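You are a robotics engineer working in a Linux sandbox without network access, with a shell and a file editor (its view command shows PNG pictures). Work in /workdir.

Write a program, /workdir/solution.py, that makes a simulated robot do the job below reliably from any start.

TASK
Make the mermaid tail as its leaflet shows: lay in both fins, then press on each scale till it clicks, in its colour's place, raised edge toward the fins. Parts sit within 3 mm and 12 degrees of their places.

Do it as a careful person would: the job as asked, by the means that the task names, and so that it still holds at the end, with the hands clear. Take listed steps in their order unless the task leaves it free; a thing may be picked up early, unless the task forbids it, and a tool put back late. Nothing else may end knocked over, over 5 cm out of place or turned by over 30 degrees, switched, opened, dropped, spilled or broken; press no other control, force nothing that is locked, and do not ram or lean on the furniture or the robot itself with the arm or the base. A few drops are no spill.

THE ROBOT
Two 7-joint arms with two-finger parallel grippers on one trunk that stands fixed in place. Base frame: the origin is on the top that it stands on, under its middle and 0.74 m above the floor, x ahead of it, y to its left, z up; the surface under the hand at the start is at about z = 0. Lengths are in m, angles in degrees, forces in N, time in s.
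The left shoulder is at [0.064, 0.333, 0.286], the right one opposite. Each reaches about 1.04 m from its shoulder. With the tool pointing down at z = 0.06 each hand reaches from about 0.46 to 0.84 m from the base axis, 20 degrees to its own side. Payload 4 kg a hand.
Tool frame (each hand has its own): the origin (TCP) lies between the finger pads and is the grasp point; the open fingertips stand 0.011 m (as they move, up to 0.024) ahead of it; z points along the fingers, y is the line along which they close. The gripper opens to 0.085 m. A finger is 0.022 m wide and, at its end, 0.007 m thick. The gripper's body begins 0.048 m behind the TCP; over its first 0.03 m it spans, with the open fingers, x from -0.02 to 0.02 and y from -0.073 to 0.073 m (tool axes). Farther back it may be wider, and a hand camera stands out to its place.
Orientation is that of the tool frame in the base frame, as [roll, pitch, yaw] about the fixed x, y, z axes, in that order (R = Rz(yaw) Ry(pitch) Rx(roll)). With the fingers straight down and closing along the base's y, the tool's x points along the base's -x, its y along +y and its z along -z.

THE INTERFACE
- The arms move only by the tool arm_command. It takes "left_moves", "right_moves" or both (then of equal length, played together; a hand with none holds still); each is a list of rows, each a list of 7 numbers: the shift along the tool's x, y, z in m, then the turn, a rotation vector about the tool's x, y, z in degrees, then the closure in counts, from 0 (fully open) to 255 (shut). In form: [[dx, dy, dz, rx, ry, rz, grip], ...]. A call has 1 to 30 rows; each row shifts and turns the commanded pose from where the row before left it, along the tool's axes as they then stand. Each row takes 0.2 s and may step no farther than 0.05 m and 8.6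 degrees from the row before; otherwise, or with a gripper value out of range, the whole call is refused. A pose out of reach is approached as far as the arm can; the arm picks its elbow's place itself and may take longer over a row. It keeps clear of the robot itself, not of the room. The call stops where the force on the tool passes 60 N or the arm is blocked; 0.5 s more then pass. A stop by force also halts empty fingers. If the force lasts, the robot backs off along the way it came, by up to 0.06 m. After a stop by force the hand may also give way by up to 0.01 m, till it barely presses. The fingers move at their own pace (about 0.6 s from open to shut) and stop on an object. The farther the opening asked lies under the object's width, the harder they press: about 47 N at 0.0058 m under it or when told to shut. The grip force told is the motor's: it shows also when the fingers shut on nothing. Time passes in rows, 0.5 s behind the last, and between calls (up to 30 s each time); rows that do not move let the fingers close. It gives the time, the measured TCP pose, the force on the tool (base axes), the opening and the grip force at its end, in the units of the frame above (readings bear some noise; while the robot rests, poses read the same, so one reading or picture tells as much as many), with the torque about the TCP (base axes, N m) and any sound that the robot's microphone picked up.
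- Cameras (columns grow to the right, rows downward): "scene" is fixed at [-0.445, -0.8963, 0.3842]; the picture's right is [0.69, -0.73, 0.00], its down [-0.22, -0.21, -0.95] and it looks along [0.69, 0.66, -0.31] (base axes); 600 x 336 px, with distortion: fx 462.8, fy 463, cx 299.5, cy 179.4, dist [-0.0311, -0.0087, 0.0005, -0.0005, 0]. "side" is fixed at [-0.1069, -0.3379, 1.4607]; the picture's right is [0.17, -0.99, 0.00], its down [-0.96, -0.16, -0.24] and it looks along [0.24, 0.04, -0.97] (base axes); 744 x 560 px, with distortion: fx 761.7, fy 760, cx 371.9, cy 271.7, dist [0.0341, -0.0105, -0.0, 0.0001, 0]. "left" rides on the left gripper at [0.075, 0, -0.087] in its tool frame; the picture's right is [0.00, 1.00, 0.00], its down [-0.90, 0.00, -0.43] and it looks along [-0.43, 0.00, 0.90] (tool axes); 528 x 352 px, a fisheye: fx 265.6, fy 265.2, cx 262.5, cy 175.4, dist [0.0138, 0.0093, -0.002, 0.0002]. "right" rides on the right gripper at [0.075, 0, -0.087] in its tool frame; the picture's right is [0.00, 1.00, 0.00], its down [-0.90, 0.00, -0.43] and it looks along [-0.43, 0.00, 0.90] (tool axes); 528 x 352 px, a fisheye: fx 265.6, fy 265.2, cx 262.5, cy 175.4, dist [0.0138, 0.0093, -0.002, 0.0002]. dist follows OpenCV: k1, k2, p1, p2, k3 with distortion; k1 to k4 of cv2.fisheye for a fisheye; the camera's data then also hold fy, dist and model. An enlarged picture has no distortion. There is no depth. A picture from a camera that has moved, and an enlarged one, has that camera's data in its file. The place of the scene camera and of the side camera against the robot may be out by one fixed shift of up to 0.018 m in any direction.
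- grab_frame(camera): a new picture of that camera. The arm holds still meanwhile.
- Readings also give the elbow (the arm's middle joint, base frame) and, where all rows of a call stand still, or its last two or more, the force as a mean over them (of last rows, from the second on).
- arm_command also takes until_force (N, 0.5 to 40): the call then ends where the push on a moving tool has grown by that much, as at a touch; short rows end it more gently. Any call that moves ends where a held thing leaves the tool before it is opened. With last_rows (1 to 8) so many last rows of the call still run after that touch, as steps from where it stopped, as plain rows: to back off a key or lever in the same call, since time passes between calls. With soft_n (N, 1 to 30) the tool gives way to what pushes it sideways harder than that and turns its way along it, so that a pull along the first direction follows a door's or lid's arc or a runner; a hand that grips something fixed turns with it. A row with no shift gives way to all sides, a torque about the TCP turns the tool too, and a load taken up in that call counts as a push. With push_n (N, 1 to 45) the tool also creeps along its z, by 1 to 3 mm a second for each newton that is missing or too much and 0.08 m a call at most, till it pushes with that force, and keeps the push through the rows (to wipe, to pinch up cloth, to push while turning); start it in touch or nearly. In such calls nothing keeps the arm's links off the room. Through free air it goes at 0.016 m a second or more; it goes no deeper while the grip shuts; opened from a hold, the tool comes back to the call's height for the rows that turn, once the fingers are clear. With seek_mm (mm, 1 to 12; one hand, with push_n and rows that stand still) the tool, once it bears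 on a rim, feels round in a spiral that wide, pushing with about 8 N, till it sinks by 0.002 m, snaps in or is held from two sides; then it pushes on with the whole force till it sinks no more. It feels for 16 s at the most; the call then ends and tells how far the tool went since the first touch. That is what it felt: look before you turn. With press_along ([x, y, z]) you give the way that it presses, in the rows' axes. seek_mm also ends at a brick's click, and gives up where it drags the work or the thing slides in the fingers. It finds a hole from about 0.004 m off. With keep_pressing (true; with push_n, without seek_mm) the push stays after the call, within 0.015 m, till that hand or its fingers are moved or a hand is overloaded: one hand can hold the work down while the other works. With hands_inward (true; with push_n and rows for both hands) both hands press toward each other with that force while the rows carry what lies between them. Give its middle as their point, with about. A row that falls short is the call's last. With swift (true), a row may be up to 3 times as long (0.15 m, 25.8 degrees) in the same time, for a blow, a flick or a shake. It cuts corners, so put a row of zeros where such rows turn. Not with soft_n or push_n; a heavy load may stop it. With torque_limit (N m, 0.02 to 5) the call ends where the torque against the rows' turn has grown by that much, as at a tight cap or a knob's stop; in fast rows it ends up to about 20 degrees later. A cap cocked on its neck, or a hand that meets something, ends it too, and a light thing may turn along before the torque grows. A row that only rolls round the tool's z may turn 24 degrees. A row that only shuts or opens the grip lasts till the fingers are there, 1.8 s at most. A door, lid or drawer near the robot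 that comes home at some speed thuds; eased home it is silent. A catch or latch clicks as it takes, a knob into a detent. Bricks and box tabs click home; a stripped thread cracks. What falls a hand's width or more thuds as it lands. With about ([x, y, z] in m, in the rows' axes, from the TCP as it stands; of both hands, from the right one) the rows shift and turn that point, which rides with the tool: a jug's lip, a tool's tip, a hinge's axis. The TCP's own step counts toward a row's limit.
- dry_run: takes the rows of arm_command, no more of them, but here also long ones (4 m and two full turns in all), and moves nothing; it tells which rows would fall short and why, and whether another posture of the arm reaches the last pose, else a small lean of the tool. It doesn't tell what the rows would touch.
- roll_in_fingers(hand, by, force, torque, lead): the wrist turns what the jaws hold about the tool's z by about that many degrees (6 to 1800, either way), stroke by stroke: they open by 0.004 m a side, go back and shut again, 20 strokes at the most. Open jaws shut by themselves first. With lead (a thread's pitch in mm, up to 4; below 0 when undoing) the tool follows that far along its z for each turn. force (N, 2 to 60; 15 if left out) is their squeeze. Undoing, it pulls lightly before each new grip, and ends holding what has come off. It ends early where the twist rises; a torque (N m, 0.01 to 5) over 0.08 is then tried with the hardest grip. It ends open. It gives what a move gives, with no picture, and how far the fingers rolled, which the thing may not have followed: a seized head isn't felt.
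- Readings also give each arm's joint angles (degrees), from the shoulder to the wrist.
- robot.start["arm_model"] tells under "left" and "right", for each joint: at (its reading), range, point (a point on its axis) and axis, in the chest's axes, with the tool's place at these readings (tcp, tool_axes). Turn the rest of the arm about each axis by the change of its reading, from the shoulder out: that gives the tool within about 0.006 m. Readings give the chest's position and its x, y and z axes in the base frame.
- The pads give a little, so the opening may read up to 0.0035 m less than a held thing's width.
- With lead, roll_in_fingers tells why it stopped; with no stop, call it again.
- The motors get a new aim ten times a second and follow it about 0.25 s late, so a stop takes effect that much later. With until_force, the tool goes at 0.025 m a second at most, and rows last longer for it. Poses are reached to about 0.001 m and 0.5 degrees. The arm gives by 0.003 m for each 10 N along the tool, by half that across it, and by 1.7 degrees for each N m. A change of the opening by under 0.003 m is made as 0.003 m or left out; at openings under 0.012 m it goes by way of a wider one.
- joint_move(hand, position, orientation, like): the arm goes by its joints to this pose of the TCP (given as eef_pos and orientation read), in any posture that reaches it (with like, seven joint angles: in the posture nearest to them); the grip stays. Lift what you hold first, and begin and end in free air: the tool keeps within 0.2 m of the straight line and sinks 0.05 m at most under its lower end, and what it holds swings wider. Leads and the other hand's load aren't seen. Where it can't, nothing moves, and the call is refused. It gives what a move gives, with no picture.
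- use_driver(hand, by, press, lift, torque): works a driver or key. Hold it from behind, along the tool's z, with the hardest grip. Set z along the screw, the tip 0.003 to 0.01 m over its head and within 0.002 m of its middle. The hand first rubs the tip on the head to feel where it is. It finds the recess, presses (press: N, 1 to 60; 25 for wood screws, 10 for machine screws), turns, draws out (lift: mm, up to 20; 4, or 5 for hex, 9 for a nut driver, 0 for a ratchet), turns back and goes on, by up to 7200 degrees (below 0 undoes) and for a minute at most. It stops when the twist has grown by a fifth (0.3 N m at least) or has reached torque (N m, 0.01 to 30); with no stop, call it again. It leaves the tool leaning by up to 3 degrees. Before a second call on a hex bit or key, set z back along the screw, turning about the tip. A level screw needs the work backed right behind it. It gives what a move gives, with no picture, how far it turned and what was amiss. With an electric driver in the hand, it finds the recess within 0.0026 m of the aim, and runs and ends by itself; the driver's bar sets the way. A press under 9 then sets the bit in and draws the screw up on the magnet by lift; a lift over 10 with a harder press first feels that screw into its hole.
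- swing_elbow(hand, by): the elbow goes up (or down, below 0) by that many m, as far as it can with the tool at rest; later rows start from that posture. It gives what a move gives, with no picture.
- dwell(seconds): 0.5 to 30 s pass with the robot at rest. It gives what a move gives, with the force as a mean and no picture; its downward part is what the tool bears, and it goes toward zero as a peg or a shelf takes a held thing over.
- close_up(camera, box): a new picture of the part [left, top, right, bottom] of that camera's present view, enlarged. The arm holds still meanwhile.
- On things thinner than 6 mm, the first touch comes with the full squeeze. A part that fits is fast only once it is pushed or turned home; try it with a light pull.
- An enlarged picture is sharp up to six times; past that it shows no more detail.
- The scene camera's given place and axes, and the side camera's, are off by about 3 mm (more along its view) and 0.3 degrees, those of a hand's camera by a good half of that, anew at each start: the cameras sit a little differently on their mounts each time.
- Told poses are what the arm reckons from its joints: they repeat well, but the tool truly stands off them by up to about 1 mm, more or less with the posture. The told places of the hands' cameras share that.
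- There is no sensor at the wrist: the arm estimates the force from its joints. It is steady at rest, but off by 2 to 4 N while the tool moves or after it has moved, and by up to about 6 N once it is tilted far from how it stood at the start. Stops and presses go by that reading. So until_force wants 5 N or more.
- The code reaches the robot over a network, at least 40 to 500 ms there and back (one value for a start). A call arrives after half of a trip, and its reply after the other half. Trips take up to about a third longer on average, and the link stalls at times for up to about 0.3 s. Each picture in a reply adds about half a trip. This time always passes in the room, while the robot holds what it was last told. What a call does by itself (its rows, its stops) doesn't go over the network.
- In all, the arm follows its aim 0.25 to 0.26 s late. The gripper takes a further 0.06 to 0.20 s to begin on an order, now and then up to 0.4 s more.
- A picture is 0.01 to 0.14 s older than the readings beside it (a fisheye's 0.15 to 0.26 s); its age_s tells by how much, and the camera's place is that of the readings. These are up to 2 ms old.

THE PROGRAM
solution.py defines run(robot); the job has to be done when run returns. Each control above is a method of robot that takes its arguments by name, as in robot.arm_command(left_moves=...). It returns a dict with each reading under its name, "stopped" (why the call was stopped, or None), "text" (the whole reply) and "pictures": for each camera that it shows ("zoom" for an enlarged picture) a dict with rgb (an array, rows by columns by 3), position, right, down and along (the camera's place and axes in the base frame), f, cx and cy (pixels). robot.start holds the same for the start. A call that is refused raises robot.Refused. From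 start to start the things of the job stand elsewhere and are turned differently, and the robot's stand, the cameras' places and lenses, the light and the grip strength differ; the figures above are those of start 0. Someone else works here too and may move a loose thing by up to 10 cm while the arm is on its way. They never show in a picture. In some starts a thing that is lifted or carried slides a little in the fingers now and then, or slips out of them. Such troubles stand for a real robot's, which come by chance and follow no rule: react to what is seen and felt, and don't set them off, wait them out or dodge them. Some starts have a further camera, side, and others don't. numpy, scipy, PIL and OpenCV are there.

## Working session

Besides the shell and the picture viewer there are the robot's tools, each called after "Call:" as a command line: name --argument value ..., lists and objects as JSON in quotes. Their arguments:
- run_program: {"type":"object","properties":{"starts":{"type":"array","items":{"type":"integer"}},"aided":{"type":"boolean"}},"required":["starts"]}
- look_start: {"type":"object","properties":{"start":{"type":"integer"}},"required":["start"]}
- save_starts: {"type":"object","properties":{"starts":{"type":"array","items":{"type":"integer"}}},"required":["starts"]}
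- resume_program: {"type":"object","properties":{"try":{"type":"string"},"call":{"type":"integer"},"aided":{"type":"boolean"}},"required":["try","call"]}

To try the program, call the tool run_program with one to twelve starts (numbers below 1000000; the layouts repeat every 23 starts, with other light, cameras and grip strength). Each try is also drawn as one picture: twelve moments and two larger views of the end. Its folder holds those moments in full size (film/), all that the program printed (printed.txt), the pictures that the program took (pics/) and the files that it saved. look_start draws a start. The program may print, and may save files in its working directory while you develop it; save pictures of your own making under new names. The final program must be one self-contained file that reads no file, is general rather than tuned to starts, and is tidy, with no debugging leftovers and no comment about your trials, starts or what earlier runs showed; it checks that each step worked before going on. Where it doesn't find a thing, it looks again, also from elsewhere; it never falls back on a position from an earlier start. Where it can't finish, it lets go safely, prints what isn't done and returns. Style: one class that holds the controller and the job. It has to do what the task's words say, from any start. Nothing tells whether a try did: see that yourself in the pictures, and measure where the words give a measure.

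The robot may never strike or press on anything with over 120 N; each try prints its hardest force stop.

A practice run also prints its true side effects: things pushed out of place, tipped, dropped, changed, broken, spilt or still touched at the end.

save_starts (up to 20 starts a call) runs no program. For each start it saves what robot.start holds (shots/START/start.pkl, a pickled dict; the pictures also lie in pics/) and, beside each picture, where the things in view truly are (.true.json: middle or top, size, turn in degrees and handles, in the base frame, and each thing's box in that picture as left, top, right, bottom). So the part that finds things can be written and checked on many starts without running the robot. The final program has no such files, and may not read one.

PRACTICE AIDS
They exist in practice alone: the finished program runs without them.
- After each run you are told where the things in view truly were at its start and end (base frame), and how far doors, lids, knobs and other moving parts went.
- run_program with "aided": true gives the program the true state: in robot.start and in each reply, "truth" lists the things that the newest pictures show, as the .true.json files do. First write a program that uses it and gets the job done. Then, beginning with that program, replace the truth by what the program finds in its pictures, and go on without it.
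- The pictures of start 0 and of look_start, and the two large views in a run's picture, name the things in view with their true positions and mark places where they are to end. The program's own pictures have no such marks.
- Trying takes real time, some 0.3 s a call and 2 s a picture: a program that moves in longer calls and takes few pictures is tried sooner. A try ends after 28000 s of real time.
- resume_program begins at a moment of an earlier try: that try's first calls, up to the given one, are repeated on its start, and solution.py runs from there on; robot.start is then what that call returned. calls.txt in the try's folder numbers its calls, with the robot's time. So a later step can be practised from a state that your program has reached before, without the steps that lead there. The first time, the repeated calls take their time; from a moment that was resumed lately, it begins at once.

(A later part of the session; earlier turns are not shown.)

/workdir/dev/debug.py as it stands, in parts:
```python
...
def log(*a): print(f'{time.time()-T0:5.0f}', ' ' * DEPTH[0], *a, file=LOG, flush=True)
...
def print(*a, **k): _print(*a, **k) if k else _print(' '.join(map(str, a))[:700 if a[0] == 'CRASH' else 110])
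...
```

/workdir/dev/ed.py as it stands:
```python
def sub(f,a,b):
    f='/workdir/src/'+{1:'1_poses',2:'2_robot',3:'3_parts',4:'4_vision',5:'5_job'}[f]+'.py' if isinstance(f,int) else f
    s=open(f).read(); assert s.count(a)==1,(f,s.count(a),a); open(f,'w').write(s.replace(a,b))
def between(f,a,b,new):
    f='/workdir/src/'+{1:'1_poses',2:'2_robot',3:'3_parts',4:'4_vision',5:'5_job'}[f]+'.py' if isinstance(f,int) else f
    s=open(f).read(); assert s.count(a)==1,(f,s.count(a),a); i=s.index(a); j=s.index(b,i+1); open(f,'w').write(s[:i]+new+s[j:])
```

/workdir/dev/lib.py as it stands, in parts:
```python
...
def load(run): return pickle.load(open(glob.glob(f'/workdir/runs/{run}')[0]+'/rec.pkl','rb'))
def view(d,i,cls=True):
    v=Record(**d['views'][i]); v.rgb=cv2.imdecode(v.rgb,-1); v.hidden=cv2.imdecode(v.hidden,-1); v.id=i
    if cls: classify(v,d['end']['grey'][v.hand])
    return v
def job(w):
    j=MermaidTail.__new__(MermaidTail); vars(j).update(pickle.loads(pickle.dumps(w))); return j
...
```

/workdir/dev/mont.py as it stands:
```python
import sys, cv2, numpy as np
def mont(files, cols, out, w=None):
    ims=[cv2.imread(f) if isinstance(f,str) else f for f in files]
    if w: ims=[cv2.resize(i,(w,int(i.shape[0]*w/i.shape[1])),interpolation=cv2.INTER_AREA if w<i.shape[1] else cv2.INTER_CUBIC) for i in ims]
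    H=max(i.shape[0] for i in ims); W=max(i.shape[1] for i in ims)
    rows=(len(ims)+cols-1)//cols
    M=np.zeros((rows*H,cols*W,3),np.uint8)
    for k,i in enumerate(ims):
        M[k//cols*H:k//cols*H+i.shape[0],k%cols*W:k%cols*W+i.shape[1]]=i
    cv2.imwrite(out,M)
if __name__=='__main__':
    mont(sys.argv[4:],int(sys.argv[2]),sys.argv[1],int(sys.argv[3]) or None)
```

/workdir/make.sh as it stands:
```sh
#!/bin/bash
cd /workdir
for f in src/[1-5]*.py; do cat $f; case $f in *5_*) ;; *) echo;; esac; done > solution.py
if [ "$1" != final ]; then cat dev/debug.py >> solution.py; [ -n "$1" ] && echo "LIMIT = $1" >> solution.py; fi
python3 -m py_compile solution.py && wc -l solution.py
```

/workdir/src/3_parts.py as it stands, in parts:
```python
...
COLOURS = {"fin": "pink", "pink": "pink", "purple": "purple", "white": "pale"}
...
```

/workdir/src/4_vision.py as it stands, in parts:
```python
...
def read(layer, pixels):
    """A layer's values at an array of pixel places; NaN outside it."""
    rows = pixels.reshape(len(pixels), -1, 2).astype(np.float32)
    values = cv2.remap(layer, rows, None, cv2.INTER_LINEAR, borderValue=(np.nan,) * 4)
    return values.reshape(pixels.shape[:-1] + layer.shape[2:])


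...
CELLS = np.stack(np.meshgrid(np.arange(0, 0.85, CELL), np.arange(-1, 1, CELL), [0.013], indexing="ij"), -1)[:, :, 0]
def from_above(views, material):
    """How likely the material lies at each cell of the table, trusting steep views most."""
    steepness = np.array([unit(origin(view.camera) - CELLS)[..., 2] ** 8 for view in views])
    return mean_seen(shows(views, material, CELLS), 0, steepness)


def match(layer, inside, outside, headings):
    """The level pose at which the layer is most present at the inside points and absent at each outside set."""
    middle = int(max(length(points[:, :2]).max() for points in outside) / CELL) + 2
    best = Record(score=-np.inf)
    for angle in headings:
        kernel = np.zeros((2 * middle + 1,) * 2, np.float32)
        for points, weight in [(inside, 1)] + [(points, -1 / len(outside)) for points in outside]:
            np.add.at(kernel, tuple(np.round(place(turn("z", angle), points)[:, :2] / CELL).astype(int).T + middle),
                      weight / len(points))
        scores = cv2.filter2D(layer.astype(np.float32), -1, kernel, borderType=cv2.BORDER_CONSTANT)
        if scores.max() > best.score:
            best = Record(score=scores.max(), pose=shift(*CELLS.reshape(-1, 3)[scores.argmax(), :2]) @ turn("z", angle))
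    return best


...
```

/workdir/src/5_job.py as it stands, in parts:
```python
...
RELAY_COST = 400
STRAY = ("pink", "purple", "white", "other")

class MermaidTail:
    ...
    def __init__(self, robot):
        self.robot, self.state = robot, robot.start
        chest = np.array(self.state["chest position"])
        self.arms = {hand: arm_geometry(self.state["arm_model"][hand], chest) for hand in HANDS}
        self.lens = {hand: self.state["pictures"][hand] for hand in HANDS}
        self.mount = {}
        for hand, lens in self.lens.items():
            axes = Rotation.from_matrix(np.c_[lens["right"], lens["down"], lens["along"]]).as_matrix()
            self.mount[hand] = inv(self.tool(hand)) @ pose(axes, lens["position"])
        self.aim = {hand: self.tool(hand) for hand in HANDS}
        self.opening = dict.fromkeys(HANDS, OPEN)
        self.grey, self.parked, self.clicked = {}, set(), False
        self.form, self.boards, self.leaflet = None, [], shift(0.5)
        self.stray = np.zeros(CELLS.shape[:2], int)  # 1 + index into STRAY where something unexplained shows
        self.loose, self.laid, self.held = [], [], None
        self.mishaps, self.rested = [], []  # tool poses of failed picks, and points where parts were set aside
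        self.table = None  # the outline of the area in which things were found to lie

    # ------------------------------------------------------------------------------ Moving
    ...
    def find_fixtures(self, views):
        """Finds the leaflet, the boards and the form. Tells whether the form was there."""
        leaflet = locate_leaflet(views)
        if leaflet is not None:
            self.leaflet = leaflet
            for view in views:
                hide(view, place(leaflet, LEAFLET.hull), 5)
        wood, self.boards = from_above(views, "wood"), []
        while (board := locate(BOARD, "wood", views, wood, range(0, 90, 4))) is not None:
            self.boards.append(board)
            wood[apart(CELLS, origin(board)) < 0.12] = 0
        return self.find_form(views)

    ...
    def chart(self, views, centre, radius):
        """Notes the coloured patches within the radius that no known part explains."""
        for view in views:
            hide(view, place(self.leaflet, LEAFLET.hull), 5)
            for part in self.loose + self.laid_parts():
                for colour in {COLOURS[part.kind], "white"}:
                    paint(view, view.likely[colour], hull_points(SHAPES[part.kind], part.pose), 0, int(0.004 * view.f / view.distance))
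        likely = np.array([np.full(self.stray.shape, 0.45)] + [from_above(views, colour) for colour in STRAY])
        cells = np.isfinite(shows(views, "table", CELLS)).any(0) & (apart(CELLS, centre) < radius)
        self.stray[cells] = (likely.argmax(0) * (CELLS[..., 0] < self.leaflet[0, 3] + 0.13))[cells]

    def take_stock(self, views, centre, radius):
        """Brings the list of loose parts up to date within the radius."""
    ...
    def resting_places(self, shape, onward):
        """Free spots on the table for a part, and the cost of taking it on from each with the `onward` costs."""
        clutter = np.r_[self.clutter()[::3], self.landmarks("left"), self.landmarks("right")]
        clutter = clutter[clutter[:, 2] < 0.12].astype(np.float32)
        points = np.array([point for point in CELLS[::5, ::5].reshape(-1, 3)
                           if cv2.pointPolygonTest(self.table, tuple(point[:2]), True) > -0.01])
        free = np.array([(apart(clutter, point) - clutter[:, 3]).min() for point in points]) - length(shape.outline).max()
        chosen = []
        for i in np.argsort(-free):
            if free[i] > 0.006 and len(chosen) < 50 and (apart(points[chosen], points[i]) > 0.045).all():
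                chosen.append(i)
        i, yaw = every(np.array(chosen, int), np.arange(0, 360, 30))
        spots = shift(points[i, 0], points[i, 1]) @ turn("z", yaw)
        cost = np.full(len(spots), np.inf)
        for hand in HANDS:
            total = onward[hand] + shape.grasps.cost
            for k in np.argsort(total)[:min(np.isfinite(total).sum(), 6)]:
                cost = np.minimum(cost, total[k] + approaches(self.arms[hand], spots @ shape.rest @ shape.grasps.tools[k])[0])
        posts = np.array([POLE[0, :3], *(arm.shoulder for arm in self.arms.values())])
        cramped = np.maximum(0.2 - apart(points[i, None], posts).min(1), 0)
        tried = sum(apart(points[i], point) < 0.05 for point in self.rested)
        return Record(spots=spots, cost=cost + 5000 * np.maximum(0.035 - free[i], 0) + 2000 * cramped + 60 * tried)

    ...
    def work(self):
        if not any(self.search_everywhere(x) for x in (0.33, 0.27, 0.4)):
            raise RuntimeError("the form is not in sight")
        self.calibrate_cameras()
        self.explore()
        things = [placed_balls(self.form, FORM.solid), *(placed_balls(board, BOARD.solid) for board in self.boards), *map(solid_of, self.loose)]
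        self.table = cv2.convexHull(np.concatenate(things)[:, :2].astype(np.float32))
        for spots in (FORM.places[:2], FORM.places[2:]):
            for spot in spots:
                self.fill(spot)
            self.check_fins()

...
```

View /workdir/dev/m.png

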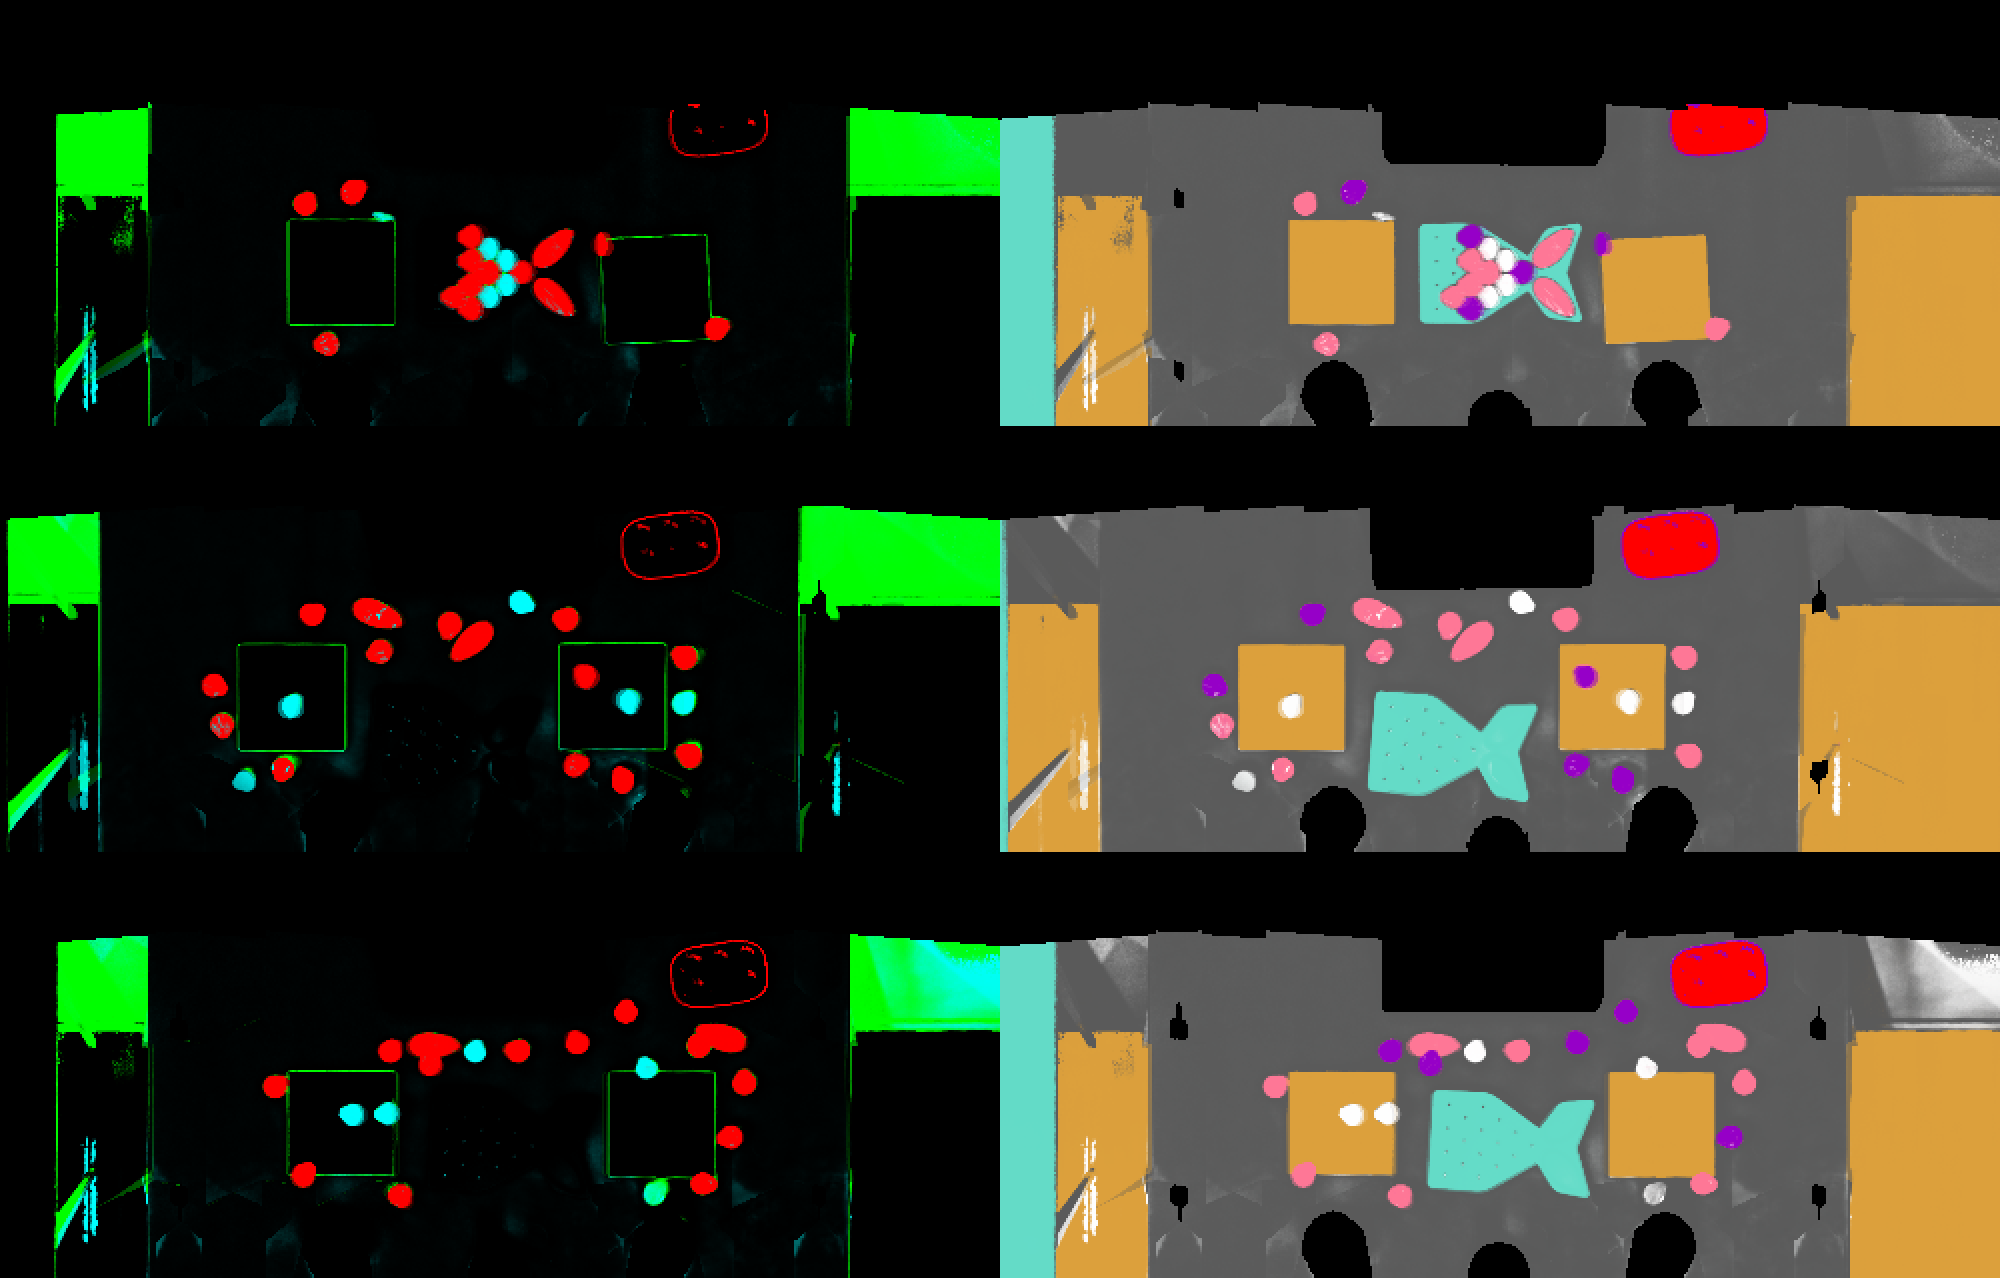

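```bash
cd /workdir; cat > dev/b8.py <<'EOF'
exec(open('/workdir/dev/lib.py').read())
import re
for r in sys.argv[1:]:
    d=load(r); out=[]
    for k in range(0,len(d['stock']),2):
        s=d['stock'][k]; j=job(s['world']); vs=[view(d,i) for i in s['ids']]
        j.take_stock(vs,s['centre'],s['radius']); a=ndimage.binary_opening(j.stray>0,np.ones((3,3)))
        for v in vs: v.likely['white']=np.maximum(v.likely['pale'],v.likely['white'])
        j.chart(vs,s['centre'],s['radius']+0.03); b=ndimage.binary_opening(j.stray>0,np.ones((3,3)))
        if (b&~a).sum()>8: out.append((k,int((b&~a).sum()),(CELLS[b&~a].mean(0)[:2]*1e3).round().tolist()))
    print(r,len(d['stock'])//2,out,flush=True)
EOF
(python3 dev/b8.py 020_start7 020_start9 020_start14  > /tmp/r1.txt 2>&1 &); python3 dev/b8.py 020_start18 020_start6 020_start10 020_start13 > /tmp/r2.txt 2>&1; sleep 10; cat /tmp/r1.txt /tmp/r2.txt | cut -c1-700
```

```text
020_start7 58 [(54, 55, [130.0, 785.0]), (94, 30, [226.0, 885.0]), (96, 69, [144.0, 818.0]), (100, 12, [421.0, 356.0]), (102, 9, [236.0, 796.0]), (104, 105, [37.0, 840.0]), (108, 364, [584.0, -964.0]), (112, 14, [198.0, 798.0]), (114, 50, [60.0, 846.0])]
020_start9 38 [(6, 191, [658.0, 832.0]), (16, 71, [549.0, -983.0]), (66, 63, [576.0, -984.0])]
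020_start14 38 [(8, 507, [647.0, 892.0]), (16, 231, [656.0, -751.0]), (18, 22, [539.0, -993.0])]
020_start18 31 []
020_start6 36 [(8, 17, [46.0, 972.0])]
020_start10 34 [(4, 14, [171.0, 310.0]), (68, 416, [644.0, -963.0])]
020_start13 55 [(8, 312, [670.0, 845.0])]
```

```bash
cd /workdir/dev && python3 - <<'EOF'
from ed import *
sub(4,'''def match(layer,''','''def table_top(views):
    """Which cells lie on the table: those within the outline of the largest grey area."""
    grey = ndimage.binary_opening(from_above(views, "table") - from_above(views, "pale") > 0.5, np.ones((5, 5)))
    areas, _ = ndimage.label(grey)
    largest = areas == np.bincount(areas[grey], minlength=1).argmax()
    return cv2.fillConvexPoly(np.zeros(grey.shape, np.uint8), cv2.convexHull(cv2.findNonZero(largest.astype(np.uint8))), 1) > 0


def match(layer,''')
sub(5,'STRAY = ("pink", "purple", "white", "other")','STRAY = ("pink", "purple", "pale", "other")')
sub(5,'for colour in {COLOURS[part.kind], "white"}:','for colour in {COLOURS[part.kind], "pale"}:')
sub(5,'''        self.table = None  # the outline of the area in which things were found to lie
''','''        self.top = np.zeros(CELLS.shape[:2], bool)
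        self.workspace = None  # the outline of the area in which things were found to lie
''')
sub(5,'cv2.pointPolygonTest(self.table,','cv2.pointPolygonTest(self.workspace,')
sub(5,'self.table = cv2.convexHull(','self.workspace = cv2.convexHull(')
sub(5,'''        wood, self.boards = from_above(views, "wood"), []
''','''        self.top |= table_top(views)
        wood, self.boards = from_above(views, "wood") * self.top, []
''')
sub(5,'"""Finds the leaflet, the boards and the form. Tells whether the form was there."""','"""Finds the leaflet, the table\'s top, the boards and the form. Tells whether the form was there."""')
sub(5,'(likely.argmax(0) * (CELLS[..., 0] < self.leaflet[0, 3] + 0.13))[cells]','(likely.argmax(0) * (self.top & (CELLS[..., 0] < self.leaflet[0, 3] + 0.13)))[cells]')
EOF
sed -i "s/def job(w):/def job(w):\n    w={'top':np.ones(CELLS.shape[:2],bool),'workspace':w.get('table'),'rested':[],**w}/" lib.py
cd ..; cat > dev/b7.py <<'EOF'
exec(open('/workdir/dev/lib.py').read())
import re
ims=[]
for r in sorted(glob.glob('/workdir/runs/020_start*')):
    r=r.split('/')[-1]
    d=load(r); log=open(f'/workdir/runs/{r}/log.txt').read().split('\n')
    F=[l for l in log if 'fixtures' in l][0]; ids=eval(re.search(r'\[[\d, ]+\]',F).group()); vs=[view(d,i) for i in ids]
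    j=job(d['stock'][0]['world']); j.loose=[]; j.top[:]=False; j.find_fixtures(vs); j.chart(vs,np.zeros(3),2)
    b=np.array([(60,60,60),(150,120,255),(200,0,150),(255,255,255),(0,0,255)],np.uint8)[j.stray]; b[~j.top]=(0,60,0)
    ims.append(b[::-1,::-1]); print(r,len(j.boards))
cv2.imwrite('/workdir/dev/m.png',np.vstack([np.hstack(ims[i:i+3]) for i in (0,3,6,9)]))
EOF
python3 dev/b7.py | tr '\n' ' '
```

```text
020_start0 2 020_start10 2 020_start11 2 020_start12 2 020_start13 2 020_start14 2 020_start18 2 020_start20 2 020_start6 2 020_start7 2 020_start8 2 020_start9 2 
```

View /workdir/dev/m.png

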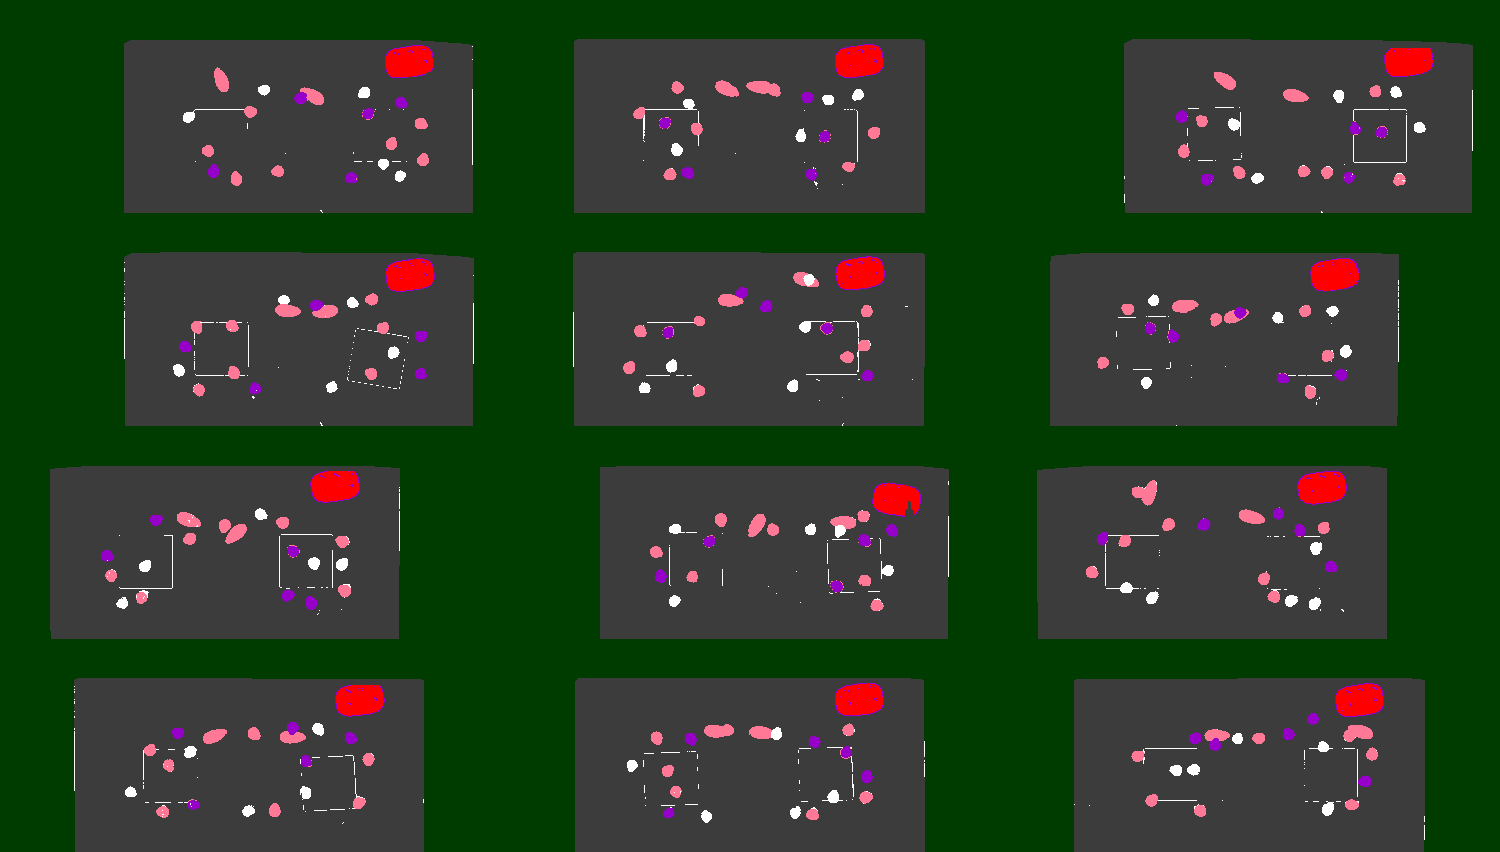

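```bash
cd /workdir && ./make.sh && rm -rf src_023 && cp -r src src_023 && cat dev/sm.py
```

```text
1540 solution.py
import sys,glob,re
for r in sorted(glob.glob(f'/workdir/runs/{sys.argv[1]}_start*')):
    L=open(r+'/log.txt').read().split('\n')
    c=lambda p:sum(bool(re.search(p,l)) for l in L)
    F=[int(x) for l in L for x in re.findall(r'press True (\d+)',l)]
    print(r.split('/')[-1],'t',L[-2][:5].strip(),'plans',c('== plan'),'relay',c('direct False'),'lowers',c(' lower '),'pressed',len(F),max(F,default=0),'|',*[f'{k}:{c(p)}' for k,p in dict(noplan=r'== plan .* None',pickF='pick FAILED',holdF='hold .* FAILED',formF='form .* FAILED',pressF='press FAILED',travF='TRAVEL F',refused='REFUSED',left='left the tool',search='SEARCH',heard='heard: (?!snap)',stop=r'stopped(?!.*left the tool)',odd='odd posture',crash='Traceback').items() if c(p)])
```

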